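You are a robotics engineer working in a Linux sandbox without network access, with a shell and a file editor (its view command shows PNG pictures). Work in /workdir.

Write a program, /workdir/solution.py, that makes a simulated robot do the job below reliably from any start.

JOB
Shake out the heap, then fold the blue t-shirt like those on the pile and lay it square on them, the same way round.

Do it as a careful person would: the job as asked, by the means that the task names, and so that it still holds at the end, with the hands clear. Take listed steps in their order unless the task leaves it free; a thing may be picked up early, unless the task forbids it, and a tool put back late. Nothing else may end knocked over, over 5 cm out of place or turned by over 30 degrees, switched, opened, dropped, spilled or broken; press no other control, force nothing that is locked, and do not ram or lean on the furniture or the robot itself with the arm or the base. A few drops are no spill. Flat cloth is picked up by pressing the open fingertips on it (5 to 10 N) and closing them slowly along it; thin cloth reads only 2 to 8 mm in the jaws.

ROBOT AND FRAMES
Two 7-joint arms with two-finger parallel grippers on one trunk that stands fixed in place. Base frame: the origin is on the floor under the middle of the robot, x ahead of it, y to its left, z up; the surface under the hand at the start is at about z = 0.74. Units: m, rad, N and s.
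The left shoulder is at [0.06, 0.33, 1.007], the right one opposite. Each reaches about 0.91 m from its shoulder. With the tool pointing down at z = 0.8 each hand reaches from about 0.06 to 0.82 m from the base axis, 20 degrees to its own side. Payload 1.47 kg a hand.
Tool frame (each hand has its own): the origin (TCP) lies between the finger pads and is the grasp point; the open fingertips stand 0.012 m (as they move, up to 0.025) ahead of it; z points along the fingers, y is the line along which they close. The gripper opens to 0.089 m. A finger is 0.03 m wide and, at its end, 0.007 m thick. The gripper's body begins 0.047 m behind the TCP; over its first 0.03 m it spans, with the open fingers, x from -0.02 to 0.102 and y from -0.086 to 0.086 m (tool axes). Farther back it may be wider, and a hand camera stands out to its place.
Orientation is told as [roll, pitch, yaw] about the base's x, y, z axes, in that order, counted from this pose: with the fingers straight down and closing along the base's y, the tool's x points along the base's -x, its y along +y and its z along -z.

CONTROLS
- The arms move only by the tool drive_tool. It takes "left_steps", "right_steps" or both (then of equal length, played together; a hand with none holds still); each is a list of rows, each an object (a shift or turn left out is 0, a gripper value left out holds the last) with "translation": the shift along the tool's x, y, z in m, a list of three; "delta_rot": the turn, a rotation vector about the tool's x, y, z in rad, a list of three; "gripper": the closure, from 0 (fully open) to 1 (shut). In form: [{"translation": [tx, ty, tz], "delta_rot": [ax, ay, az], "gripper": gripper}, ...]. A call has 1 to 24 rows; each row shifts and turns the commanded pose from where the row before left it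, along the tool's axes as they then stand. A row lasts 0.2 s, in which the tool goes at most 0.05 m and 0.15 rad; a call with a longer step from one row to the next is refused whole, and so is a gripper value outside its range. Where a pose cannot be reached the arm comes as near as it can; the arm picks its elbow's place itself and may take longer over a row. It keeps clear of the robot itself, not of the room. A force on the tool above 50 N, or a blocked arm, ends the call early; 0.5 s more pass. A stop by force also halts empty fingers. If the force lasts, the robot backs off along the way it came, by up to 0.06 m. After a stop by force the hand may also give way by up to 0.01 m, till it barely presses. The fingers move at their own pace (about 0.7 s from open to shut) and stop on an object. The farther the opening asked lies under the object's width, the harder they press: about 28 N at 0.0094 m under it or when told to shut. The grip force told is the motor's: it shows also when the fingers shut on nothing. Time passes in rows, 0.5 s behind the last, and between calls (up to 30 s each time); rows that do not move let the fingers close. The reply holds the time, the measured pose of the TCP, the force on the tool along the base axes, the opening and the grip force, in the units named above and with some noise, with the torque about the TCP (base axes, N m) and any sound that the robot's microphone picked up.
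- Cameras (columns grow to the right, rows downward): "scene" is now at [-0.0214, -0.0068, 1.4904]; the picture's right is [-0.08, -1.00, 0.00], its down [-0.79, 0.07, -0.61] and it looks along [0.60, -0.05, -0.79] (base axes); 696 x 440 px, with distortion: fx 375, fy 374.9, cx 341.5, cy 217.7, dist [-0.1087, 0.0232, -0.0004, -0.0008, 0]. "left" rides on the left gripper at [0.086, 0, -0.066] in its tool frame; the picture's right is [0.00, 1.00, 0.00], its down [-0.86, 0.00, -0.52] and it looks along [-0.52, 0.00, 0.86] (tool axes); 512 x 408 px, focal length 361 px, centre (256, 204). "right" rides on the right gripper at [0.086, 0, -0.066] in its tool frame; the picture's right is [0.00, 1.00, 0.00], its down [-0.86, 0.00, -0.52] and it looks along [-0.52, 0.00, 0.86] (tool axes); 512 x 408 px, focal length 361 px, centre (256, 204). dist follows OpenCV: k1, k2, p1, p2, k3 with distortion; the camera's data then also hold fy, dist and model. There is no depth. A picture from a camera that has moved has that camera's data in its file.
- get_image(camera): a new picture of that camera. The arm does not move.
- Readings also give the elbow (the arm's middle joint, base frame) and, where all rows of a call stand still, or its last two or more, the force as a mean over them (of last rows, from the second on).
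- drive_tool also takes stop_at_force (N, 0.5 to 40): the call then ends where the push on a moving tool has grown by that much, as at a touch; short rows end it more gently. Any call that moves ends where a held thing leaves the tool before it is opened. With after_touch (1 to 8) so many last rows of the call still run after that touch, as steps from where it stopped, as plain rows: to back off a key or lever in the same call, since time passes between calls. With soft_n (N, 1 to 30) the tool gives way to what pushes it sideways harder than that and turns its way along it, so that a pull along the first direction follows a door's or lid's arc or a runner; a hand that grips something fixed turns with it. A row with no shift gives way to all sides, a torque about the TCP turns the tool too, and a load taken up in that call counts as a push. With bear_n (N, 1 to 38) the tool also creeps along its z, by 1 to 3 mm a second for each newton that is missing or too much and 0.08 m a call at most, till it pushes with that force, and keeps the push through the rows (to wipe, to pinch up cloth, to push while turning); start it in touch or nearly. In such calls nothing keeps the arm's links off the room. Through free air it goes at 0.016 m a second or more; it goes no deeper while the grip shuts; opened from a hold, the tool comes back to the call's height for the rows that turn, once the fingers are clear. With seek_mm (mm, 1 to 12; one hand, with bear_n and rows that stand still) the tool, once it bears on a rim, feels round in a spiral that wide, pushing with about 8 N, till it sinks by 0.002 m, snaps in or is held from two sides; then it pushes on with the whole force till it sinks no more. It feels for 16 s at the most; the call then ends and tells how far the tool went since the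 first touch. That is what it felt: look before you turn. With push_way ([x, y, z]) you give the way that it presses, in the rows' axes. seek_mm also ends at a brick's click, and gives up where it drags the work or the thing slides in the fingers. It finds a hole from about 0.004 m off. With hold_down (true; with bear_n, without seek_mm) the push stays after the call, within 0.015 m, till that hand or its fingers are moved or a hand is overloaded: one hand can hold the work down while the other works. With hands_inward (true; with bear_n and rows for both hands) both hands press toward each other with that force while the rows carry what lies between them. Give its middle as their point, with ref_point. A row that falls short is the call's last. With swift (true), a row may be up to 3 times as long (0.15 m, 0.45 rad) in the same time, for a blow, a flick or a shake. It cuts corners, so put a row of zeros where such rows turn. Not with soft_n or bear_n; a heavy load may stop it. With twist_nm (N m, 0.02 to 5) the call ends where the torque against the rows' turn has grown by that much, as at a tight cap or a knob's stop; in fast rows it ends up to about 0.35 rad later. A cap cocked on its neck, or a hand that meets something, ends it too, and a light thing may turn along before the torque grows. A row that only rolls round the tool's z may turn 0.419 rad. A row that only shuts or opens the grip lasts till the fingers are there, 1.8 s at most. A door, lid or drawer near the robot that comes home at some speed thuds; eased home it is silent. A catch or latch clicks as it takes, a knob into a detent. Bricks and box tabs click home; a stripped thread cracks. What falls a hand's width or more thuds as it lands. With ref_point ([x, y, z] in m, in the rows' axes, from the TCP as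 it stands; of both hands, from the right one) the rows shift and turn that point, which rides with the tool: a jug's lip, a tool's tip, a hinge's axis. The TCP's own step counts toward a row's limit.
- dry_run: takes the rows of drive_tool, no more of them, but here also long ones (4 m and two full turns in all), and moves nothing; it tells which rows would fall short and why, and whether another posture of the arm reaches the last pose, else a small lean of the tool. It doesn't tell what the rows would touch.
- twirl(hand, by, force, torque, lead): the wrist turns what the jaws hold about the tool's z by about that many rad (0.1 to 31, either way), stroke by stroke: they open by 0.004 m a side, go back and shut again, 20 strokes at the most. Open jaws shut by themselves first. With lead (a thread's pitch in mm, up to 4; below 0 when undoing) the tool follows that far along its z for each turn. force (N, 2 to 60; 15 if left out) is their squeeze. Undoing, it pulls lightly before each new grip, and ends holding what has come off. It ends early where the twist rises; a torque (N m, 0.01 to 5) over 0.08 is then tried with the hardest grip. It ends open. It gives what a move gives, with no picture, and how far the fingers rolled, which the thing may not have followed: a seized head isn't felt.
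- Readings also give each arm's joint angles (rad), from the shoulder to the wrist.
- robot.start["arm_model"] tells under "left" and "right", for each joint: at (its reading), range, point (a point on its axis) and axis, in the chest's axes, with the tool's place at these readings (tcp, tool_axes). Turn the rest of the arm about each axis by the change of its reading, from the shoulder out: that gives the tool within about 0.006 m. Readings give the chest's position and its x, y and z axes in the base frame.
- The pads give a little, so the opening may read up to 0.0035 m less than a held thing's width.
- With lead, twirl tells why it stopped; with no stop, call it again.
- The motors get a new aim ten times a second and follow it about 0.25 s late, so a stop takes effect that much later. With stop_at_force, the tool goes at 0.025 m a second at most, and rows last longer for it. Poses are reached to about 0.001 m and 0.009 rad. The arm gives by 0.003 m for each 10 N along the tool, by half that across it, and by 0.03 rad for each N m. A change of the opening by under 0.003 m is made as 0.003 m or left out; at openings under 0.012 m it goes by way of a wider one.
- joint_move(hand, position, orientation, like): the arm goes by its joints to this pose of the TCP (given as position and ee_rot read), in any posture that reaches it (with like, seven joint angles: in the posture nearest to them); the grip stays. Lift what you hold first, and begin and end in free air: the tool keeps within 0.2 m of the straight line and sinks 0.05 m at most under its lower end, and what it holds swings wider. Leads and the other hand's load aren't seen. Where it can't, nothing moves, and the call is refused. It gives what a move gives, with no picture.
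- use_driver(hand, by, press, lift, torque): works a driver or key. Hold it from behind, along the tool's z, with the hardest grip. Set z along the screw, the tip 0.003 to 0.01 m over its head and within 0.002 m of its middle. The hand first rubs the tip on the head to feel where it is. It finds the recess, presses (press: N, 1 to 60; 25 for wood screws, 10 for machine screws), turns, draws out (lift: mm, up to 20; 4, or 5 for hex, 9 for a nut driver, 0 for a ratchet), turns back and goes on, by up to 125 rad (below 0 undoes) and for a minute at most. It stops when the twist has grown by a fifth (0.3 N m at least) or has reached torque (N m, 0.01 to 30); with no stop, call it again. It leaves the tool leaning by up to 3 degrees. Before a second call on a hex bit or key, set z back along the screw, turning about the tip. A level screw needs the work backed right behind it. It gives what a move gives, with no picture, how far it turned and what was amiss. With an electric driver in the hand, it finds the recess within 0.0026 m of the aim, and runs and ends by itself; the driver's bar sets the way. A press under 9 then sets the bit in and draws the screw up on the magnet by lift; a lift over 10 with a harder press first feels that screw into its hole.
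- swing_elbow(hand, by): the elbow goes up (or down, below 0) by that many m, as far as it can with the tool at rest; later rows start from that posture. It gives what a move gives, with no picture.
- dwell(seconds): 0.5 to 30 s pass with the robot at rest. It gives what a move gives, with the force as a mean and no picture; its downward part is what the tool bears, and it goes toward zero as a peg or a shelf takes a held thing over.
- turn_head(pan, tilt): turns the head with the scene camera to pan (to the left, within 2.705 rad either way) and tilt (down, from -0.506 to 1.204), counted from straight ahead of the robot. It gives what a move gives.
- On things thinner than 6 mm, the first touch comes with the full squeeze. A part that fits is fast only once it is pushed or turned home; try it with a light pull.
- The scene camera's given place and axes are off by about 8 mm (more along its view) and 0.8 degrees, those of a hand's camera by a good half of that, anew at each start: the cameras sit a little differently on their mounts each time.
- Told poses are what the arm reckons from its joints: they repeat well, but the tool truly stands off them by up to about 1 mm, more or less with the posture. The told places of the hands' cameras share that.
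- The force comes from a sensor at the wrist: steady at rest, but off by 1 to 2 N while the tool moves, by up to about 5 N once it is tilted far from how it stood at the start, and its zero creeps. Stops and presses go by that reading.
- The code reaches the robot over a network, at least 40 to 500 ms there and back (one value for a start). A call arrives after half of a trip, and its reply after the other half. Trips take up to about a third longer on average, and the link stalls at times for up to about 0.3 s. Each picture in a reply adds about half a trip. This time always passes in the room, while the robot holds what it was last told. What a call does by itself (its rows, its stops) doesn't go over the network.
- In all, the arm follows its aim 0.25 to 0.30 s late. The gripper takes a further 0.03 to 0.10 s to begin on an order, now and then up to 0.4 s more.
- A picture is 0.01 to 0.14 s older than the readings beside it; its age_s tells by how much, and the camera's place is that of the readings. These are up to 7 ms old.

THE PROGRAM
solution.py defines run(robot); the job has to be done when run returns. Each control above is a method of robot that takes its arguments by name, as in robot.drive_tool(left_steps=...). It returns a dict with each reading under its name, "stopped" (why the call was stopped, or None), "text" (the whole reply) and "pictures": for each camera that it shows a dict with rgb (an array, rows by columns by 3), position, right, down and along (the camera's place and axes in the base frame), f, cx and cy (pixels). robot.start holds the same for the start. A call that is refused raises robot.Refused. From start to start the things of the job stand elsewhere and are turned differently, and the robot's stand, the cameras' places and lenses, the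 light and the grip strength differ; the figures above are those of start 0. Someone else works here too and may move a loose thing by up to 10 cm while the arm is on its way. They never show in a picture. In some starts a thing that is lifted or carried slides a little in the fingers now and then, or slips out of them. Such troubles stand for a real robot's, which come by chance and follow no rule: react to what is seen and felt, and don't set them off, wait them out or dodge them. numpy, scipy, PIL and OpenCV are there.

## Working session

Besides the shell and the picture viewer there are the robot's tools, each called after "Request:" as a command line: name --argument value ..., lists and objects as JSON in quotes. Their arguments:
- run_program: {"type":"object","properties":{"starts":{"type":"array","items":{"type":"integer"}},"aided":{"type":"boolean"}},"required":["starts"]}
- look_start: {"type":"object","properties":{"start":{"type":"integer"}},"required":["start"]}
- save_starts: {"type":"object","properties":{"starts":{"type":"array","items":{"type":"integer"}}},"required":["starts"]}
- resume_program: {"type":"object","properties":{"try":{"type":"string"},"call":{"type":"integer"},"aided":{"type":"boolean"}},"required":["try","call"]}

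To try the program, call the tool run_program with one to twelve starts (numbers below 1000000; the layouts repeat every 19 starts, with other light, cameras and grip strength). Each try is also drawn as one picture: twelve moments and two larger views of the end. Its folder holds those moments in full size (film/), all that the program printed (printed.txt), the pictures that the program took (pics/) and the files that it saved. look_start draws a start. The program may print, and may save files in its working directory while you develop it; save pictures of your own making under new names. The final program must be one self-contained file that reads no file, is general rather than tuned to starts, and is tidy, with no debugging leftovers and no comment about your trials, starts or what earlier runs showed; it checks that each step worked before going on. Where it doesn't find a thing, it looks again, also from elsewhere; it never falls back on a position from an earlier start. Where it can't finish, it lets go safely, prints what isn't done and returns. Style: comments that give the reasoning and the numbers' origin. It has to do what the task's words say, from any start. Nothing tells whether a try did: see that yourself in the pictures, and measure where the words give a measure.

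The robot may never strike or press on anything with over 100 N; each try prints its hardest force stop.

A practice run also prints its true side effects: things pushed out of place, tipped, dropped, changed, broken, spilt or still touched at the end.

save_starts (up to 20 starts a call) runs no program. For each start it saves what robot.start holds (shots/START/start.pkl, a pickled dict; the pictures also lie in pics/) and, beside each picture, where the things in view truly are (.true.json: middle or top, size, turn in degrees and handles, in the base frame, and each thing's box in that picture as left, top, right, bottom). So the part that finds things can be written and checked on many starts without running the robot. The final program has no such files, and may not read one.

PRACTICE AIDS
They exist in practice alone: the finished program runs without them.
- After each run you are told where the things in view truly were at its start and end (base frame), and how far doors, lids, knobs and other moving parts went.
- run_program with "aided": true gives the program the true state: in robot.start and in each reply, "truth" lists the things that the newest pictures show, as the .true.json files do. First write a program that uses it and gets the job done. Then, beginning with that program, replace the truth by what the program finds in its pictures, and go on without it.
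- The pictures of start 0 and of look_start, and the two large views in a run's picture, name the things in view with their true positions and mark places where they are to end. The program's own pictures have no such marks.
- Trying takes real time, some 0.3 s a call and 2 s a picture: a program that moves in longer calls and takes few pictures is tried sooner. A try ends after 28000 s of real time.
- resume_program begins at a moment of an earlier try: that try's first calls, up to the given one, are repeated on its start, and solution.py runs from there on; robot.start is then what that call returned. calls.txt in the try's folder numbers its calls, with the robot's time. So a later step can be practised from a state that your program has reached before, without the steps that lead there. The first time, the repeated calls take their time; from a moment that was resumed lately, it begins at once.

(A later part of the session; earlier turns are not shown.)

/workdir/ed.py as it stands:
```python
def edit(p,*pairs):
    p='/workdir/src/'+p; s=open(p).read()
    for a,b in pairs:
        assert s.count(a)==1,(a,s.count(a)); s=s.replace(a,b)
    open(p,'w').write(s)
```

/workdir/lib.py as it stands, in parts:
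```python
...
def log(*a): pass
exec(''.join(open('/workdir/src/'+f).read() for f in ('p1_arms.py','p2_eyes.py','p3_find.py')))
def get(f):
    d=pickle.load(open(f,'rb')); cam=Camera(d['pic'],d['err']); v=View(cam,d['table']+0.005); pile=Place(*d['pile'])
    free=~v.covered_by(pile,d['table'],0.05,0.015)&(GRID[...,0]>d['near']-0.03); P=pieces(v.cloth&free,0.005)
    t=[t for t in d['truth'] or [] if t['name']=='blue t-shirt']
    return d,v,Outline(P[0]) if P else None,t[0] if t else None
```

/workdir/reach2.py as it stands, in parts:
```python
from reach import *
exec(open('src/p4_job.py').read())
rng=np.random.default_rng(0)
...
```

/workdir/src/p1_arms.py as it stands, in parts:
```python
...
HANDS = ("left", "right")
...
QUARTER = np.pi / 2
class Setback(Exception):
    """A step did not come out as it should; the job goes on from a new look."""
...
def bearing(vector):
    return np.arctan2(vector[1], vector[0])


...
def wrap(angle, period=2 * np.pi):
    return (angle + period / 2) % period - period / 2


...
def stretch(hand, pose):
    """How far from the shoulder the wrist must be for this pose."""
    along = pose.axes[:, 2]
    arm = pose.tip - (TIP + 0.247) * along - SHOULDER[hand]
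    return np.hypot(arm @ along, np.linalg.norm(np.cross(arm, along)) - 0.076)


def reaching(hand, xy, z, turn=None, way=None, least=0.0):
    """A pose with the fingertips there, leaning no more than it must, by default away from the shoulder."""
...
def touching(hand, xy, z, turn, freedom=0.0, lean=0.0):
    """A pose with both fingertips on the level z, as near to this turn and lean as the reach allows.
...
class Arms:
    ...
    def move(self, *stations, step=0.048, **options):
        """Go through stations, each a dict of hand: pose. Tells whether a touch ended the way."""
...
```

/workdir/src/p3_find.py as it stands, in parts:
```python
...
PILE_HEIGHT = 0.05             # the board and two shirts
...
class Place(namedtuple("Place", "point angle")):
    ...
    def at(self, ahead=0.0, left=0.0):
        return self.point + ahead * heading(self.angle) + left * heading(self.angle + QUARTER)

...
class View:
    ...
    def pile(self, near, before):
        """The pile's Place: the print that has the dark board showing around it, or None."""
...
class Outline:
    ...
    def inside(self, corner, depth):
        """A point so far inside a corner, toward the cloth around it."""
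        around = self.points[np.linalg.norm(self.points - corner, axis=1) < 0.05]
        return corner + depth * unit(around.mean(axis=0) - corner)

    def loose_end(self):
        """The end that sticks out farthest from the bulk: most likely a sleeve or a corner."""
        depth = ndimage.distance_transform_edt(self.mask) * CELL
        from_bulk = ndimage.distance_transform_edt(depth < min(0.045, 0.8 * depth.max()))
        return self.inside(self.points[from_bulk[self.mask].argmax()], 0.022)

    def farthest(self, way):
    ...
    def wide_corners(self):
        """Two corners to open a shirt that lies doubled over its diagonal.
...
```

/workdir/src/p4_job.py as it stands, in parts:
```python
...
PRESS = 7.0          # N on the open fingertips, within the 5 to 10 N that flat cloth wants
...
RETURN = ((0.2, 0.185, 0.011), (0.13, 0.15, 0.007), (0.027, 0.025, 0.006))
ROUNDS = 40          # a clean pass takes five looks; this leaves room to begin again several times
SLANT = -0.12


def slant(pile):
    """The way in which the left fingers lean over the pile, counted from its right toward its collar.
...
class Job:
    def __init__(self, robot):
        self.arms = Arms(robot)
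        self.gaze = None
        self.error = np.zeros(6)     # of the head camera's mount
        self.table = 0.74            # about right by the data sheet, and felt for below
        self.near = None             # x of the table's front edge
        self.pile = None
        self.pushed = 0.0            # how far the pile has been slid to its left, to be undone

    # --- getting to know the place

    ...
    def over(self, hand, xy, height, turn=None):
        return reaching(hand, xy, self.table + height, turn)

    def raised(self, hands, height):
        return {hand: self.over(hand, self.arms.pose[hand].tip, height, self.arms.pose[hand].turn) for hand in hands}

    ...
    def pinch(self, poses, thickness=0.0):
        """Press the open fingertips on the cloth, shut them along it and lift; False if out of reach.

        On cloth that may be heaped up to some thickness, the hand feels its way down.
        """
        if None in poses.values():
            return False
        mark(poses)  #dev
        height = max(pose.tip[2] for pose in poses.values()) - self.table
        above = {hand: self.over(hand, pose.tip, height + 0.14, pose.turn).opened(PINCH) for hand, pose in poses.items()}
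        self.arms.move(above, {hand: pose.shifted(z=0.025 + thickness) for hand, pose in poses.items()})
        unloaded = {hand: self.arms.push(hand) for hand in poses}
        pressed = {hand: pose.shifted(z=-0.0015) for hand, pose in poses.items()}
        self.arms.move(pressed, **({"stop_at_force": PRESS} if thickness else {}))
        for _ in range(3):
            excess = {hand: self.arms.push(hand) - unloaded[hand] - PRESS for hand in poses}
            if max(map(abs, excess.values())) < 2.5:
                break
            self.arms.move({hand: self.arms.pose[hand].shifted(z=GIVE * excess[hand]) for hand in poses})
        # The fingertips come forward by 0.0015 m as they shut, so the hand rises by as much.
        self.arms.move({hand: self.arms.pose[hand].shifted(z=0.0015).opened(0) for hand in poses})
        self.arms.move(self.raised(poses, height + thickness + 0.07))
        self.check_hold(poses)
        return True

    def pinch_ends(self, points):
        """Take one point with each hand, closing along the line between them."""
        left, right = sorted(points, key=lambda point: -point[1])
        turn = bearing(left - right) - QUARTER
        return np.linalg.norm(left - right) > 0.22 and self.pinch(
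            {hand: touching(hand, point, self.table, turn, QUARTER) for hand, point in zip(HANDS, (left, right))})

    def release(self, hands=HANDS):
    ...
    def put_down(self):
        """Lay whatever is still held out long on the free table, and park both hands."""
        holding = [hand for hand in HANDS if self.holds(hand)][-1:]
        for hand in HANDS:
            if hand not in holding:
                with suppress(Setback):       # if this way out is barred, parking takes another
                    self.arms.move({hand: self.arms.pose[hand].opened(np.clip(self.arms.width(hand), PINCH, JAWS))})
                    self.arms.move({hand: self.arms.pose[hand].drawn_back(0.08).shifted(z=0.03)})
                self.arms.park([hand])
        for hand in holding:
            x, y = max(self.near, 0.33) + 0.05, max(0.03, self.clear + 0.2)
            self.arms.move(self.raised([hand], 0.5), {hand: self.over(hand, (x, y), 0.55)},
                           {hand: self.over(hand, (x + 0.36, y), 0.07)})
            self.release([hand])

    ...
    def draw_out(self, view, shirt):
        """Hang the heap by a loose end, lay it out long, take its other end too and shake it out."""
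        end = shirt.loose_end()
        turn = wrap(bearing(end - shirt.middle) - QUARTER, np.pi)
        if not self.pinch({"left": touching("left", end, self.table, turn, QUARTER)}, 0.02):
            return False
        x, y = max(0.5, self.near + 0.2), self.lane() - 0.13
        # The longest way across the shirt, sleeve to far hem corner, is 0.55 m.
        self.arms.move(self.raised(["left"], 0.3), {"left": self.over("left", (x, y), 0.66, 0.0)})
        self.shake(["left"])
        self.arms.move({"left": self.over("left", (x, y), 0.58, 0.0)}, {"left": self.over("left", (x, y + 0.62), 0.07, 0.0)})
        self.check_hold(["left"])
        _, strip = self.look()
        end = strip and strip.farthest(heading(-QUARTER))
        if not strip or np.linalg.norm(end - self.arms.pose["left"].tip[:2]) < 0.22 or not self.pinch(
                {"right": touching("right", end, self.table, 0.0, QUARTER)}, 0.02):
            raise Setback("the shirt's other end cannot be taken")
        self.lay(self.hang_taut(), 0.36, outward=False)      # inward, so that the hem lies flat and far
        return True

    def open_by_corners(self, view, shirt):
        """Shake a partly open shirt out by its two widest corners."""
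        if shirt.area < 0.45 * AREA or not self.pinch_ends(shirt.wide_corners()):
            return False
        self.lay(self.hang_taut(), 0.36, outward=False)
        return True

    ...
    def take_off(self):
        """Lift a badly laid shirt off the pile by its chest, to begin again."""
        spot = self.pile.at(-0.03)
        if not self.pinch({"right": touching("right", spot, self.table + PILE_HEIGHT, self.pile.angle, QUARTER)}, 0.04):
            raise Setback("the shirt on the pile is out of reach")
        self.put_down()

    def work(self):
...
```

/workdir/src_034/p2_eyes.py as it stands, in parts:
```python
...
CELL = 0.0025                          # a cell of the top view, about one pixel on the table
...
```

View /workdir/pics/s.png

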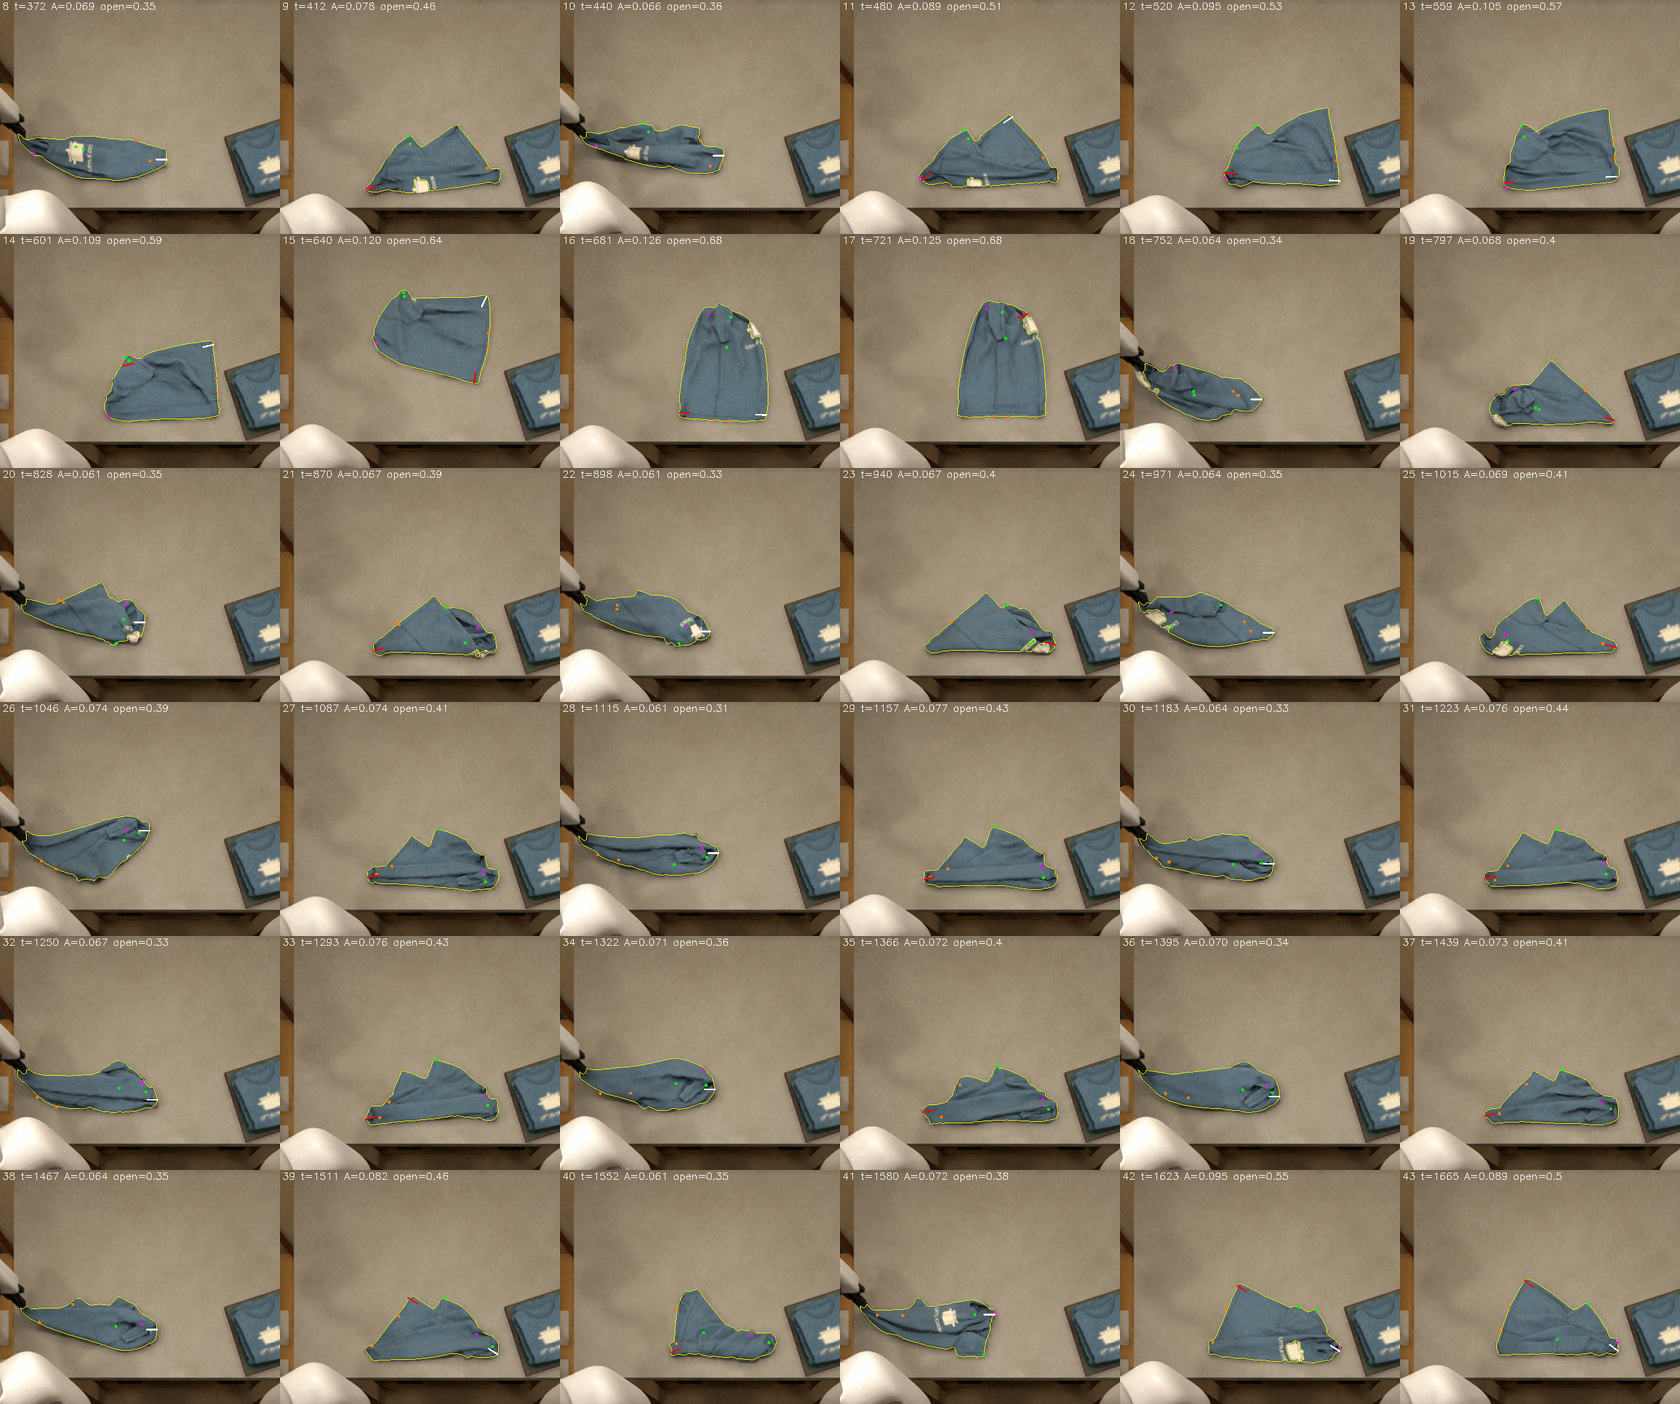

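```bash
cd /workdir; cp -r src src_035; cat ed.py; cat > /tmp/e1.py <<'E'
import sys; sys.path.insert(0,'/workdir')
from ed import edit
edit('p3_find.py',
('''    def loose_end(self):
        """The end that sticks out farthest from the bulk: most likely a sleeve or a corner."""
        depth = ndimage.distance_transform_edt(self.mask) * CELL
        from_bulk = ndimage.distance_transform_edt(depth < min(0.045, 0.8 * depth.max()))
        return self.inside(self.points[from_bulk[self.mask].argmax()], 0.022)
''','''    def loose_ends(self):
        """Four ends that stick out from the bulk, the farthest first: most likely sleeves and corners."""
        depth = ndimage.distance_transform_edt(self.mask) * CELL
        from_bulk = ndimage.distance_transform_edt(depth < min(0.045, 0.8 * depth.max()))[self.mask]
        ends = []
        for _ in range(4):
            ends.append(self.points[from_bulk.argmax()])
            from_bulk[np.linalg.norm(self.points - ends[-1], axis=1) < 0.09] = 0      # the same flap
        return [self.inside(end, 0.022) for end in ends]
'''))
edit('p4_job.py',
('''        self.pushed = 0.0            # how far the pile has been slid to its left, to be undone
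''','''        self.pushed = 0.0            # how far the pile has been slid to its left, to be undone
        self.draws = 0               # how often the heap has been taken by a loose end
'''),
('''        self.arms.move(pressed, **({"stop_at_force": PRESS} if thickness else {}))
''','''        if thickness:
            for hand in poses:
                self.arms.move({hand: pressed[hand]}, stop_at_force=PRESS)
        else:
            self.arms.move(pressed)
'''),
("On cloth that may be heaped up to some thickness, the hand feels its way down.","On cloth that may be heaped up to some thickness, each hand feels its way down."),
('''    def pinch_ends(self, points):''','''    def pinch_ends(self, points, thickness=0.0):'''),
('''for hand, point in zip(HANDS, (left, right))})
''','''for hand, point in zip(HANDS, (left, right))},
            thickness)
'''),
('''not self.pinch_ends(shirt.wide_corners()):''','''not self.pinch_ends(shirt.wide_corners(), 0.02):'''),
('''            x, y = max(self.near, 0.33) + 0.05, max(0.03, self.clear + 0.2)
            self.arms.move(self.raised([hand], 0.5), {hand: self.over(hand, (x, y), 0.55)},
                           {hand: self.over(hand, (x + 0.36, y), 0.07)})
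''','''            # Laid toward the robot: the held tuft stays standing, and on the far side it would
            # show as cloth where there is none.
            x, y = max(self.near, 0.33) + 0.08, max(0.03, self.clear + 0.2)
            self.arms.move(self.raised([hand], 0.5), {hand: self.over(hand, (x + 0.25, y), 0.5)},
                           {hand: self.over(hand, (x + 0.2, y), 0.28)}, {hand: self.over(hand, (x, y), 0.07)})
'''),
('''        end = shirt.loose_end()
        turn = wrap(bearing(end - shirt.middle) - QUARTER, np.pi)
        if not self.pinch({"left": touching("left", end, self.table, turn, QUARTER)}, 0.02):
            return False
''','''        poses = [pose for end in shirt.loose_ends() if (pose := touching(
            "left", end, self.table, wrap(bearing(end - shirt.middle) - QUARTER, np.pi), QUARTER))]
        poses = [pose for pose in poses if np.linalg.norm(pose.lean) < 0.9]      # or the hand lies on the heap
        if not poses:
            return False
        self.draws += 1
        self.pinch({"left": poses[(self.draws - 1) % len(poses)]}, 0.02)      # another end each time, for another fall
'''),
('''        """Lift a badly laid shirt off the pile by its chest, to begin again."""
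        spot = self.pile.at(-0.03)
        if not self.pinch({"right": touching("right", spot, self.table + PILE_HEIGHT, self.pile.angle, QUARTER)}, 0.04):
            raise Setback("the shirt on the pile is out of reach")
        self.put_down()
''','''        """Lift a badly laid shirt off the pile, to begin again."""
        # At the shoulder front and back come up together; the middle serves if the shirt lies far off.
        for spot in (self.pile.at(0.08, 0.075), self.pile.point):
            with suppress(Setback):
                if self.pinch({"right": touching("right", spot, self.table + PILE_HEIGHT, self.pile.angle, QUARTER)}, 0.04):
                    break
        self.put_down()
'''),
('''ROUNDS = 40          # a clean pass takes five looks; this leaves room to begin again several times
SLANT = -0.12
''','''SLANT = -0.12        # rad, see slant()
ROUNDS = 26          # a clean pass takes five or six looks; this leaves room to begin again twice
'''))
E
python3 /tmp/e1.py; grep -n "loose_end\b" src/*.py; cat lib.py
```

```text
def edit(p,*pairs):
    p='/workdir/src/'+p; s=open(p).read()
    for a,b in pairs:
        assert s.count(a)==1,(a,s.count(a)); s=s.replace(a,b)
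    open(p,'w').write(s)
import pickle,glob,numpy as np,cv2,time
from PIL import Image
def log(*a): pass
exec(''.join(open('/workdir/src/'+f).read() for f in ('p1_arms.py','p2_eyes.py','p3_find.py')))
def get(f):
    d=pickle.load(open(f,'rb')); cam=Camera(d['pic'],d['err']); v=View(cam,d['table']+0.005); pile=Place(*d['pile'])
    free=~v.covered_by(pile,d['table'],0.05,0.015)&(GRID[...,0]>d['near']-0.03); P=pieces(v.cloth&free,0.005)
    t=[t for t in d['truth'] or [] if t['name']=='blue t-shirt']
    return d,v,Outline(P[0]) if P else None,t[0] if t else None
```

```bash
cd /workdir; cat > /tmp/c.py <<'E'
import sys; sys.path.insert(0,'/workdir')
from lib import *
for f in sorted(glob.glob('/workdir/runs/03[345]_start*/look00.pkl')):
    d,v,sh,t=get(f)
    out=[]
    for end in sh.loose_ends():
        p=touching("left", end, d['table'], wrap(bearing(end - sh.middle) - QUARTER, np.pi), QUARTER)
        out.append(None if p is None else (np.round(end,2).tolist(),round(float(np.linalg.norm(p.lean)),2)))
    print(f.split('/')[-2],round(d['near'],3),out)
for hand in HANDS:
  for near in (0.33,0.38):
    for y in (0.03,0.12,0.2):
        x=near+0.08
        ps=[reaching(hand,xy,0.74+h) for xy,h in (((x+.25,y),.5),((x+.2,y),.28),((x,y),.07))]
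        print(hand,near,y,[(round(stretch(hand,p),3),round(float(np.linalg.norm(p.lean)),2)) for p in ps])
E
python3 /tmp/c.py
```

```text
033_start100 0.227 [([0.51, -0.01], 0.0), ([0.64, -0.18], 0.8), ([0.44, -0.09], 0.0), ([0.6, -0.08], 0.0)]
033_start101 0.275 [([0.53, -0.17], 0.0), None, ([0.46, -0.24], 0.08), ([0.62, -0.24], 0.48)]
033_start102 0.375 [([0.63, 0.02], 0.0), ([0.78, -0.09], 0.88), ([0.76, -0.16], 1.04), ([0.56, -0.05], 0.0)]
033_start103 0.275 [([0.49, 0.02], 0.0), ([0.57, -0.17], 0.4), ([0.6, -0.11], 0.0), ([0.41, -0.04], 0.0)]
033_start104 0.275 [([0.51, 0.03], 0.0), ([0.55, -0.16], 0.0), ([0.59, -0.09], 0.0), ([0.42, -0.0], 0.0)]
033_start105 0.325 [([0.56, 0.05], 0.0), ([0.63, -0.13], 0.48), ([0.67, -0.06], 0.32), ([0.47, 0.0], 0.0)]
033_start106 0.275 [([0.52, 0.0], 0.0), ([0.64, -0.18], 0.56), ([0.45, -0.06], 0.0), ([0.65, -0.11], 0.4)]
033_start107 0.328 [([0.55, 0.14], 0.0), ([0.71, -0.01], 0.72), ([0.49, 0.05], 0.0), ([0.7, 0.06], 0.08)]
033_start108 0.328 [([0.57, 0.02], 0.0), ([0.7, -0.15], 0.8), ([0.71, -0.09], 0.4), ([0.5, -0.05], 0.0)]
033_start109 0.275 [([0.55, 0.26], 0.0), ([0.66, 0.09], 0.0), ([0.68, 0.18], 0.0), ([0.48, 0.19], 0.0)]
033_start110 0.275 [([0.55, 0.09], 0.0), ([0.69, -0.08], 0.48), ([0.69, -0.0], 0.16), ([0.48, 0.01], 0.0)]
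033_start111 0.225 [([0.49, 0.12], 0.0), ([0.65, -0.02], 0.0), ([0.44, 0.04], 0.0), ([0.65, 0.05], 0.0)]
034_start114 0.375 [([0.56, 0.09], 0.0), ([0.65, -0.02], 0.0), ([0.61, -0.09], 0.0), ([0.47, 0.06], 0.0)]
034_start115 0.275 [([0.49, 0.1], 0.0), ([0.68, -0.02], 0.24), ([0.45, 0.01], 0.0), ([0.6, 0.06], 0.0)]
034_start116 0.375 [([0.61, 0.05], 0.0), ([0.77, -0.11], 0.96), ([0.77, -0.05], 0.72), ([0.55, -0.03], 0.0)]
034_start119 0.227 [([0.5, -0.01], 0.0), ([0.64, -0.19], 0.56), ([0.44, -0.09], 0.0), ([0.6, -0.08], 0.0)]
034_start120 0.275 [([0.54, -0.17], 0.0), None, ([0.46, -0.24], 0.08), ([0.62, -0.25], 0.48)]
034_start121 0.375 [([0.64, 0.02], 0.0), ([0.78, -0.09], 0.88), ([0.76, -0.16], 1.04), ([0.56, -0.05], 0.0)]
034_start122 0.275 [([0.49, 0.02], 0.0), ([0.57, -0.17], 0.4), ([0.6, -0.1], 0.0), ([0.41, -0.04], 0.0)]
034_start123 0.277 [([0.51, 0.03], 0.0), ([0.42, -0.0], 0.0), ([0.55, -0.16], 0.0), ([0.59, -0.09], 0.0)]
034_start124 0.325 [([0.56, 0.05], 0.0), ([0.67, -0.06], 0.32), ([0.63, -0.14], 0.48), ([0.47, 0.0], 0.0)]
034_start127 0.325 [([0.56, 0.02], 0.0), ([0.7, -0.15], 0.8), ([0.71, -0.09], 0.4), ([0.5, -0.06], 0.0)]
034_start128 0.275 [([0.55, 0.26], 0.0), ([0.68, 0.17], 0.0), ([0.66, 0.09], 0.0), ([0.48, 0.19], 0.0)]
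034_start130 0.225 [([0.49, 0.12], 0.0), ([0.65, -0.02], 0.0), ([0.65, 0.04], 0.0), ([0.44, 0.04], 0.0)]
035_start133 0.375 [([0.56, 0.09], 0.0), ([0.61, -0.09], 0.0), ([0.65, -0.02], 0.0), ([0.47, 0.06], 0.0)]
035_start134 0.275 [([0.49, 0.1], 0.0), ([0.68, -0.03], 0.24), ([0.45, 0.01], 0.0), ([0.6, 0.06], 0.0)]
035_start136 0.375 [([0.6, 0.12], 0.0), ([0.73, 0.02], 0.4), ([0.71, -0.06], 0.56), ([0.52, 0.06], 0.0)]
035_start137 0.225 [([0.41, 0.09], 0.0), ([0.5, -0.09], 0.0), ([0.33, 0.03], 0.0), ([0.52, -0.01], 0.0)]
035_start139 0.275 [([0.54, -0.17], 0.0), None, ([0.46, -0.24], 0.08), ([0.62, -0.25], 0.48)]
035_start143 0.325 [([0.56, 0.05], 0.0), ([0.67, -0.06], 0.32), ([0.47, 0.0], 0.0), ([0.64, -0.13], 0.56)]
035_start144 0.275 [([0.52, 0.0], 0.0), ([0.64, -0.18], 0.64), ([0.65, -0.11], 0.4), ([0.45, -0.07], 0.0)]
035_start146 0.325 [([0.57, 0.02], 0.0), ([0.7, -0.16], 0.8), ([0.49, -0.06], 0.0), ([0.71, -0.09], 0.4)]
035_start148 0.275 [([0.55, 0.09], 0.0), ([0.68, -0.08], 0.48), ([0.69, -0.01], 0.16), ([0.48, 0.01], 0.0)]
035_start150 0.375 [([0.63, 0.29], 0.0), ([0.76, 0.21], 0.4), ([0.68, 0.13], 0.0), ([0.55, 0.23], 0.0)]
035_start151 0.325 [([0.54, 0.06], 0.0), ([0.59, -0.13], 0.08), ([0.63, -0.06], 0.0), ([0.46, 0.02], 0.0)]
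035_start152 0.375 [([0.56, 0.09], 0.0), ([0.61, -0.09], 0.0), ([0.65, -0.02], 0.0), ([0.47, 0.06], 0.0)]
left 0.33 0.03 [(np.float64(0.615), 0.6), (np.float64(0.62), 0.0), (np.float64(0.392), 0.0)]
left 0.33 0.12 [(np.float64(0.612), 0.52), (np.float64(0.587), 0.0), (np.float64(0.341), 0.0)]
left 0.33 0.2 [(np.float64(0.62), 0.44), (np.float64(0.566), 0.0), (np.float64(0.307), 0.0)]
left 0.38 0.03 [(np.float64(0.616), 0.72), (np.float64(0.615), 0.16), (np.float64(0.431), 0.0)]
left 0.38 0.12 [(np.float64(0.613), 0.64), (np.float64(0.617), 0.04), (np.float64(0.383), 0.0)]
left 0.38 0.2 [(np.float64(0.609), 0.6), (np.float64(0.609), 0.0), (np.float64(0.353), 0.0)]
right 0.33 0.03 [(np.float64(0.615), 0.68), (np.float64(0.614), 0.12), (np.float64(0.433), 0.0)]
right 0.33 0.12 [(np.float64(0.612), 0.84), (np.float64(0.617), 0.28), (np.float64(0.5), 0.0)]
right 0.33 0.2 [(np.float64(0.618), 1.0), (np.float64(0.611), 0.48), (np.float64(0.564), 0.0)]
right 0.38 0.03 [(np.float64(0.617), 0.8), (np.float64(0.618), 0.24), (np.float64(0.468), 0.0)]
right 0.38 0.12 [(np.float64(0.618), 0.96), (np.float64(0.62), 0.4), (np.float64(0.531), 0.0)]
right 0.38 0.2 [(np.float64(0.616), 1.2), (np.float64(0.616), 0.6), (np.float64(0.593), 0.0)]
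```

```bash
cd /workdir; cat > mk.py <<'E'
parts=[open('/workdir/src/'+f).read() for f in ('p1_arms.py','p2_eyes.py','p3_find.py','p4_job.py')]
parts=['\n'.join(l for l in p.split('\n') if not l.rstrip().endswith('#dev')).strip('\n') for p in parts]
s='\n\n\n'.join(parts)+'\n'
open('/workdir/solution.py','w').write(s)
compile(s,'solution.py','exec')
E
python3 mk.py; grep -nE '\b(log|snap|mark|final|verdict|log_truth|log_move|truth|open)\(|#dev' solution.py; wc solution.py; awk 'length>130{print FILENAME": "FNR": "length}' solution.py; python3 -m pyflakes solution.py 2>&1 | head; python3 - <<'E'
import ast,builtins,symtable
src=open('/workdir/solution.py').read()
t=symtable.symtable(src,'s','exec'); g={s.get_name() for s in t.get_symbols() if s.is_assigned() or s.is_imported() or s.is_namespace()}
used=set()
def w(t):
    for s in t.get_symbols():
        if s.is_referenced() and (s.is_global() or t.get_type()=='module'):
            used.add(s.get_name())
            if s.get_name() not in g and not hasattr(builtins,s.get_name()): print('undefined',t.get_name(),s.get_name())
    for c in t.get_children(): w(c)
w(t); print('unused',g-used)
E
```

```text
310:        blueness = np.log((top[..., 2] + 4) / (top[..., 0] + 4))
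319:        strip = np.log(self.colour[:, abs(GRID[0, :, 1]) < 0.3, 1] + 0.05)
 1005  6361 52239 solution.py
python3.13: No module named pyflakes
unused {'run'}
```

Request:
run_program --starts '[209,211,214,215,216,217,218,220,221,223,225,226]' --aided false

```text
start 209: the program ran to its end; ended at 259 s after 102 calls; force stops 0; side effects: none; picture: runs/036_start209/film.png
truly, at the start (base frame, m): blue t-shirt middle [0.54, -0.007, 0.775], its own corners (two of the hem, then the upper outer ends) [[0.538, -0.072, 0.741], [0.515, -0.007, 0.741], [0.593, 0.087, 0.741], [0.585, -0.001, 0.741]], the middle of its top edge [0.567, -0.002, 0.816], 17% lying open; folded blue t-shirt middle [0.559, -0.37, 0.78], turned -113.0 degrees; folded blue t-shirt middle [0.57, -0.367, 0.759], turned -115.0 degrees; shirt board middle [0.566, -0.37, 0.744], turned -114.0 degrees
truly, at the end (base frame, m): blue t-shirt middle [0.543, -0.368, 0.801], its own corners (two of the hem, then the upper outer ends) [[0.664, -0.379, 0.792], [0.628, -0.42, 0.792], [0.561, -0.348, 0.795], [0.565, -0.397, 0.807]], the middle of its top edge [0.659, -0.42, 0.8], 30% lying open; folded blue t-shirt middle [0.56, -0.37, 0.78], turned -113.0 degrees; folded blue t-shirt middle [0.57, -0.367, 0.759], turned -115.0 degrees; shirt board middle [0.566, -0.37, 0.744], turned -114.0 degrees
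Done: the shirt lies folded on the pile.

start 211: the program ran to its end; ended at 263 s after 114 calls; force stops 0; side effects: none; picture: runs/036_start211/film.png
truly, at the start (base frame, m): blue t-shirt middle [0.643, -0.052, 0.775], its own corners (two of the hem, then the upper outer ends) [[0.673, -0.11, 0.741], [0.621, -0.063, 0.741], [0.643, 0.056, 0.741], [0.679, -0.024, 0.741]], the middle of its top edge [0.663, -0.034, 0.816], 17% lying open; folded blue t-shirt middle [0.552, -0.362, 0.78], turned -90.0 degrees; folded blue t-shirt middle [0.561, -0.359, 0.759], turned -93.0 degrees; shirt board middle [0.557, -0.359, 0.744], turned -92.0 degrees
truly, at the end (base frame, m): blue t-shirt middle [0.545, -0.366, 0.802], its own corners (two of the hem, then the upper outer ends) [[0.658, -0.321, 0.792], [0.639, -0.358, 0.792], [0.567, -0.316, 0.791], [0.578, -0.383, 0.801]], the middle of its top edge [0.675, -0.371, 0.799], 28% lying open; folded blue t-shirt middle [0.552, -0.366, 0.78], turned -89.0 degrees; folded blue t-shirt middle [0.561, -0.362, 0.759], turned -92.0 degrees; shirt board middle [0.558, -0.363, 0.744], turned -90.0 degrees
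Done: the shirt lies folded on the pile.

start 214: the program ran to its end; ended at 271 s after 115 calls; force stops 0; side effects: none; picture: runs/036_start214/film.png
truly, at the start (base frame, m): blue t-shirt middle [0.529, -0.112, 0.775], its own corners (two of the hem, then the upper outer ends) [[0.559, -0.17, 0.741], [0.507, -0.123, 0.741], [0.529, -0.004, 0.741], [0.565, -0.084, 0.741]], the middle of its top edge [0.549, -0.094, 0.816], 17% lying open; folded blue t-shirt middle [0.425, -0.427, 0.78], turned -98.0 degrees; folded blue t-shirt middle [0.434, -0.431, 0.759], turned -100.0 degrees; shirt board middle [0.431, -0.425, 0.744], turned -99.0 degrees
truly, at the end (base frame, m): blue t-shirt middle [0.417, -0.426, 0.801], its own corners (two of the hem, then the upper outer ends) [[0.546, -0.387, 0.792], [0.521, -0.45, 0.792], [0.435, -0.38, 0.792], [0.439, -0.446, 0.8]], the middle of its top edge [0.537, -0.45, 0.801], 29% lying open; folded blue t-shirt middle [0.427, -0.43, 0.78], turned -96.0 degrees; folded blue t-shirt middle [0.436, -0.432, 0.759], turned -99.0 degrees; shirt board middle [0.433, -0.427, 0.744], turned -98.0 degrees
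Done: the shirt lies folded on the pile.

start 215: the program ran to its end; ended at 267 s after 113 calls; force stops 0; side effects: none; picture: runs/036_start215/film.png
truly, at the start (base frame, m): blue t-shirt middle [0.549, -0.273, 0.775], its own corners (two of the hem, then the upper outer ends) [[0.574, -0.334, 0.741], [0.526, -0.283, 0.741], [0.558, -0.166, 0.741], [0.587, -0.249, 0.741]], the middle of its top edge [0.571, -0.257, 0.816], 17% lying open; folded blue t-shirt middle [0.437, -0.57, 0.78], turned -94.0 degrees; folded blue t-shirt middle [0.446, -0.571, 0.759], turned -97.0 degrees; shirt board middle [0.443, -0.568, 0.744], turned -96.0 degrees
truly, at the end (base frame, m): blue t-shirt middle [0.427, -0.571, 0.802], its own corners (two of the hem, then the upper outer ends) [[0.548, -0.528, 0.795], [0.534, -0.589, 0.792], [0.438, -0.525, 0.791], [0.444, -0.585, 0.8]], the middle of its top edge [0.552, -0.585, 0.8], 28% lying open; folded blue t-shirt middle [0.44, -0.571, 0.78], turned -93.0 degrees; folded blue t-shirt middle [0.449, -0.571, 0.759], turned -96.0 degrees; shirt board middle [0.445, -0.568, 0.744], turned -94.0 degrees
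Done: the shirt lies folded on the pile.

start 216: the program ran to its end; ended at 281 s after 120 calls; force stops 0; side effects: none; picture: runs/036_start216/film.png
truly, at the start (base frame, m): blue t-shirt middle [0.651, -0.083, 0.775], its own corners (two of the hem, then the upper outer ends) [[0.672, -0.144, 0.741], [0.628, -0.091, 0.741], [0.666, 0.024, 0.741], [0.691, -0.061, 0.741]], the middle of its top edge [0.674, -0.068, 0.816], 17% lying open; folded blue t-shirt middle [0.544, -0.357, 0.78], turned -85.0 degrees; folded blue t-shirt middle [0.556, -0.349, 0.759], turned -88.0 degrees; shirt board middle [0.549, -0.354, 0.744], turned -87.0 degrees
truly, at the end (base frame, m): blue t-shirt middle [0.537, -0.359, 0.802], its own corners (two of the hem, then the upper outer ends) [[0.648, -0.315, 0.792], [0.643, -0.355, 0.792], [0.55, -0.3, 0.791], [0.571, -0.379, 0.803]], the middle of its top edge [0.663, -0.362, 0.804], 28% lying open; folded blue t-shirt middle [0.546, -0.359, 0.78], turned -84.0 degrees; folded blue t-shirt middle [0.558, -0.35, 0.759], turned -87.0 degrees; shirt board middle [0.551, -0.355, 0.744], turned -85.0 degrees
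Done: the shirt lies folded on the pile.

start 217: the program ran to its end; ended at 234 s after 99 calls; force stops 0; side effects: none; picture: runs/036_start217/film.png
truly, at the start (base frame, m): blue t-shirt middle [0.491, -0.087, 0.775], its own corners (two of the hem, then the upper outer ends) [[0.502, -0.151, 0.741], [0.466, -0.091, 0.741], [0.523, 0.016, 0.741], [0.533, -0.071, 0.741]], the middle of its top edge [0.516, -0.076, 0.816], 17% lying open; folded blue t-shirt middle [0.45, -0.354, 0.78], turned -90.0 degrees; folded blue t-shirt middle [0.459, -0.351, 0.759], turned -93.0 degrees; shirt board middle [0.456, -0.351, 0.744], turned -91.0 degrees
truly, at the end (base frame, m): blue t-shirt middle [0.443, -0.357, 0.802], its own corners (two of the hem, then the upper outer ends) [[0.563, -0.317, 0.793], [0.553, -0.364, 0.792], [0.465, -0.307, 0.791], [0.461, -0.393, 0.804]], the middle of its top edge [0.564, -0.352, 0.799], 27% lying open; folded blue t-shirt middle [0.451, -0.354, 0.78], turned -90.0 degrees; folded blue t-shirt middle [0.459, -0.351, 0.759], turned -93.0 degrees; shirt board middle [0.456, -0.351, 0.744], turned -91.0 degrees
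Done: the shirt lies folded on the pile.

start 218: the program ran to its end; ended at 456 s after 207 calls; force stops 0; side effects: none; picture: runs/036_start218/film.png
truly, at the start (base frame, m): blue t-shirt middle [0.487, -0.068, 0.775], its own corners (two of the hem, then the upper outer ends) [[0.483, -0.134, 0.741], [0.462, -0.067, 0.741], [0.541, 0.025, 0.741], [0.532, -0.063, 0.741]], the middle of its top edge [0.514, -0.063, 0.816], 17% lying open; folded blue t-shirt middle [0.443, -0.368, 0.78], turned -82.0 degrees; folded blue t-shirt middle [0.455, -0.357, 0.759], turned -85.0 degrees; shirt board middle [0.448, -0.364, 0.744], turned -84.0 degrees
truly, at the end (base frame, m): blue t-shirt middle [0.428, -0.371, 0.802], its own corners (two of the hem, then the upper outer ends) [[0.546, -0.312, 0.792], [0.528, -0.37, 0.792], [0.427, -0.319, 0.791], [0.457, -0.374, 0.803]], the middle of its top edge [0.553, -0.37, 0.795], 27% lying open; folded blue t-shirt middle [0.443, -0.368, 0.78], turned -82.0 degrees; folded blue t-shirt middle [0.455, -0.357, 0.759], turned -85.0 degrees; shirt board middle [0.448, -0.364, 0.744], turned -84.0 degrees
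Done: the shirt lies folded on the pile.

start 220: the program ran to its end; ended at 771 s after 302 calls; force stops 0; side effects: none; picture: runs/036_start220/film.png
truly, at the start (base frame, m): blue t-shirt middle [0.535, -0.099, 0.775], its own corners (two of the hem, then the upper outer ends) [[0.557, -0.16, 0.741], [0.512, -0.107, 0.741], [0.55, 0.008, 0.741], [0.575, -0.077, 0.741]], the middle of its top edge [0.558, -0.084, 0.816], 17% lying open; folded blue t-shirt middle [0.469, -0.439, 0.78], turned -72.0 degrees; folded blue t-shirt middle [0.478, -0.426, 0.759], turned -74.0 degrees; shirt board middle [0.474, -0.435, 0.744], turned -73.0 degrees
truly, at the end (base frame, m): blue t-shirt middle [0.435, -0.467, 0.802], its own corners (two of the hem, then the upper outer ends) [[0.391, -0.504, 0.796], [0.426, -0.413, 0.794], [0.455, -0.399, 0.791], [0.492, -0.469, 0.799]], the middle of its top edge [0.573, -0.408, 0.792], 30% lying open; folded blue t-shirt middle [0.473, -0.437, 0.78], turned -69.0 degrees; folded blue t-shirt middle [0.481, -0.426, 0.759], turned -72.0 degrees; shirt board middle [0.477, -0.433, 0.744], turned -70.0 degrees
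Not done: the shirt on the pile is off the pile's edges.

start 221: the program ran to its end; ended at 249 s after 100 calls; force stops 0; side effects: none; picture: runs/036_start221/film.png
truly, at the start (base frame, m): blue t-shirt middle [0.584, 0.042, 0.775], its own corners (two of the hem, then the upper outer ends) [[0.619, -0.013, 0.741], [0.563, 0.028, 0.741], [0.574, 0.149, 0.741], [0.617, 0.072, 0.741]], the middle of its top edge [0.603, 0.061, 0.816], 17% lying open; folded blue t-shirt middle [0.514, -0.293, 0.78], turned -71.0 degrees; folded blue t-shirt middle [0.523, -0.281, 0.759], turned -73.0 degrees; shirt board middle [0.519, -0.289, 0.744], turned -72.0 degrees
truly, at the end (base frame, m): blue t-shirt middle [0.508, -0.296, 0.8], its own corners (two of the hem, then the upper outer ends) [[0.606, -0.223, 0.792], [0.612, -0.274, 0.792], [0.509, -0.242, 0.791], [0.541, -0.311, 0.8]], the middle of its top edge [0.628, -0.261, 0.801], 29% lying open; folded blue t-shirt middle [0.514, -0.293, 0.78], turned -71.0 degrees
Done: the shirt lies folded on the pile.

start 223: the program ran to its end; ended at 218 s after 101 calls; force stops 0; side effects: none; picture: runs/036_start223/film.png
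truly, at the start (base frame, m): blue t-shirt middle [0.563, 0.158, 0.775], its own corners (two of the hem, then the upper outer ends) [[0.583, 0.095, 0.741], [0.54, 0.15, 0.741], [0.582, 0.264, 0.741], [0.604, 0.179, 0.741]], the middle of its top edge [0.587, 0.172, 0.816], 17% lying open; folded blue t-shirt middle [0.469, -0.216, 0.78], turned -100.0 degrees; folded blue t-shirt middle [0.479, -0.22, 0.759], turned -102.0 degrees; shirt board middle [0.475, -0.214, 0.744], turned -101.0 degrees
truly, at the end (base frame, m): blue t-shirt middle [0.463, -0.215, 0.801], its own corners (two of the hem, then the upper outer ends) [[0.577, -0.192, 0.792], [0.571, -0.238, 0.792], [0.484, -0.163, 0.791], [0.48, -0.256, 0.801]], the middle of its top edge [0.585, -0.242, 0.801], 28% lying open
Done: the shirt lies folded on the pile.

start 225: the program ran to its end; ended at 253 s after 96 calls; force stops 0; side effects: none; picture: runs/036_start225/film.png
truly, at the start (base frame, m): blue t-shirt middle [0.533, 0.03, 0.775], its own corners (two of the hem, then the upper outer ends) [[0.569, -0.024, 0.741], [0.512, 0.016, 0.741], [0.519, 0.137, 0.741], [0.565, 0.062, 0.741]], the middle of its top edge [0.551, 0.051, 0.816], 17% lying open; folded blue t-shirt middle [0.381, -0.335, 0.78], turned -90.0 degrees; folded blue t-shirt middle [0.39, -0.331, 0.759], turned -93.0 degrees; shirt board middle [0.387, -0.332, 0.744], turned -91.0 degrees
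truly, at the end (base frame, m): blue t-shirt middle [0.375, -0.334, 0.803], its own corners (two of the hem, then the upper outer ends) [[0.488, -0.299, 0.792], [0.48, -0.348, 0.792], [0.394, -0.288, 0.791], [0.405, -0.359, 0.803]], the middle of its top edge [0.502, -0.341, 0.799], 28% lying open; folded blue t-shirt middle [0.381, -0.335, 0.78], turned -90.0 degrees; folded blue t-shirt middle [0.39, -0.331, 0.759], turned -93.0 degrees; shirt board middle [0.387, -0.332, 0.744], turned -91.0 degrees
Done: the shirt lies folded on the pile.

start 226: the program ran to its end; ended at 271 s after 104 calls; force stops 0; side effects: none; picture: runs/036_start226/film.png
truly, at the start (base frame, m): blue t-shirt middle [0.639, 0.185, 0.775], its own corners (two of the hem, then the upper outer ends) [[0.653, 0.121, 0.741], [0.615, 0.179, 0.741], [0.666, 0.289, 0.741], [0.681, 0.202, 0.741]], the middle of its top edge [0.663, 0.197, 0.816], 17% lying open; folded blue t-shirt middle [0.579, -0.185, 0.78], turned -75.0 degrees; folded blue t-shirt middle [0.589, -0.172, 0.759], turned -78.0 degrees; shirt board middle [0.584, -0.181, 0.744], turned -77.0 degrees
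truly, at the end (base frame, m): blue t-shirt middle [0.567, -0.19, 0.803], its own corners (two of the hem, then the upper outer ends) [[0.645, -0.154, 0.8], [0.646, -0.165, 0.792], [0.584, -0.134, 0.791], [0.61, -0.19, 0.801]], the middle of its top edge [0.698, -0.164, 0.791], 29% lying open
Done: the shirt lies folded on the pile.
```

```bash
cd /workdir; cp solution.py solution_036.py; cp -r src src_036; ls runs/036_start220/pics | tr '\n' ' '; cat runs/036_start220/pics/$(ls runs/036_start220/pics | grep right.json | tail -1) | head -c 600; echo; ls runs/036_start220; cat fin.py; cat fl.py
```

```text
000_left.json 000_left.png 000_right.json 000_right.png 000_scene.json 000_scene.png 007_scene.json 007_scene.png 009_scene.json 009_scene.png 011_scene.json 011_scene.png 015_scene.json 015_scene.png 021_scene.json 021_scene.png 033_scene.json 033_scene.png 052_scene.json 052_scene.png 064_scene.json 064_scene.png 073_scene.json 073_scene.png 087_scene.json 087_scene.png 088_scene.json 088_scene.png 095_scene.json 095_scene.png 096_scene.json 096_scene.png 105_scene.json 105_scene.png 114_scene.json 114_scene.png 130_right.json 130_right.png 148_scene.json 148_scene.png 159_scene.json 159_scene.png 176_scene.json 176_scene.png 195_scene.json 195_scene.png 213_scene.json 213_scene.png 230_scene.json 230_scene.png 239_scene.json 239_scene.png 255_scene.json 255_scene.png 273_scene.json 273_scene.png 282_scene.json 282_scene.png 289_scene.json 289_scene.png 301_scene.json 301_scene.png 309_scene.json 309_scene.png 317_scene.json 317_scene.png 331_right.json 331_right.png 333_scene.json 333_scene.png 339_scene.json 339_scene.png {"position": [0.4175, -0.3472, 1.2214], "right": [0.334, -0.9426, 0.0007], "down": [-0.9426, -0.334, -0.0008], "along": [0.001, -0.0004, -1.0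], "f": 360.8, "cx": 256.0, "cy": 204.0, "age_s": 0.101}
calls.txt
film
film.png
pics
printed.txt
solution.py
import sys,glob
from lib import *
# fin.py run [starts] [file]: hand-camera top views in the pile's frame, with the pile's true outline
run=sys.argv[1]; ds=sorted(glob.glob(f'runs/{run}_start*'),key=lambda d:int(d.split('start')[-1]))
if len(sys.argv)>2 and sys.argv[2]!='-': ds=[d for d in ds if d.split('start')[-1] in sys.argv[2].split(',')]
name=sys.argv[3] if len(sys.argv)>3 else 'final0.pkl'
T=[];res=0.001;half=0.19;n=int(2*half/res)
for dd in ds:
    try: d=pickle.load(open(dd+'/'+name,'rb'))
    except Exception: continue
    P=Place(*d['pile']); A,L=np.meshgrid(half-res*np.arange(n),half-res*np.arange(n),indexing='ij')
    XY=P.point+A[...,None]*heading(P.angle)+L[...,None]*heading(P.angle+QUARTER)
    for cam in (Camera(d['hand']),):
        im=cam.sample(np.dstack([XY,np.full_like(A,0.805)])); im=np.clip(im*1.3,0,255).astype(np.uint8)
        a,b=int((half-0.122)/res),int((half-0.1075)/res); cv2.rectangle(im,(b,a),(n-b,n-a),(255,255,0),1)
        for t in d['truth'] or []:
            if t['name']=='blue t-shirt':
                for q,col in zip(t['own_corners']+[t['neck']],[(255,128,0),(255,128,0),(0,255,0),(0,255,0),(255,0,255)]):
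                    a_,l_=P.local(np.array(q[:2])); cv2.circle(im,(int((half-l_)/res),int((half-a_)/res)),3,col,-1)
        cv2.putText(im,dd[5:].replace('start',''),(3,14),0,0.5,(255,255,255),1); T.append(im)
k=min(4,len(T)); T+=[T[0]*0]*(-len(T)%k)
Image.fromarray(np.vstack([np.hstack(T[i:i+k]) for i in range(0,len(T),k)])).save('pics/s.png')
import sys
exec(open('/workdir/lib.py').read())
def log(*a): print(*a,end=' ')
name=sys.argv[2] if len(sys.argv)>2 else 'final0.pkl'
for dd in sorted(glob.glob(f'/workdir/runs/{sys.argv[1]}_start*'),key=lambda d:int(d.split('start')[-1])):
    try: d=pickle.load(open(dd+'/'+name,'rb'))
    except Exception: continue
    print(dd.split('start')[-1],end=' '); print(flaw(Camera(d['hand']),Place(*d['pile']),d['table']+PILE_HEIGHT))
```

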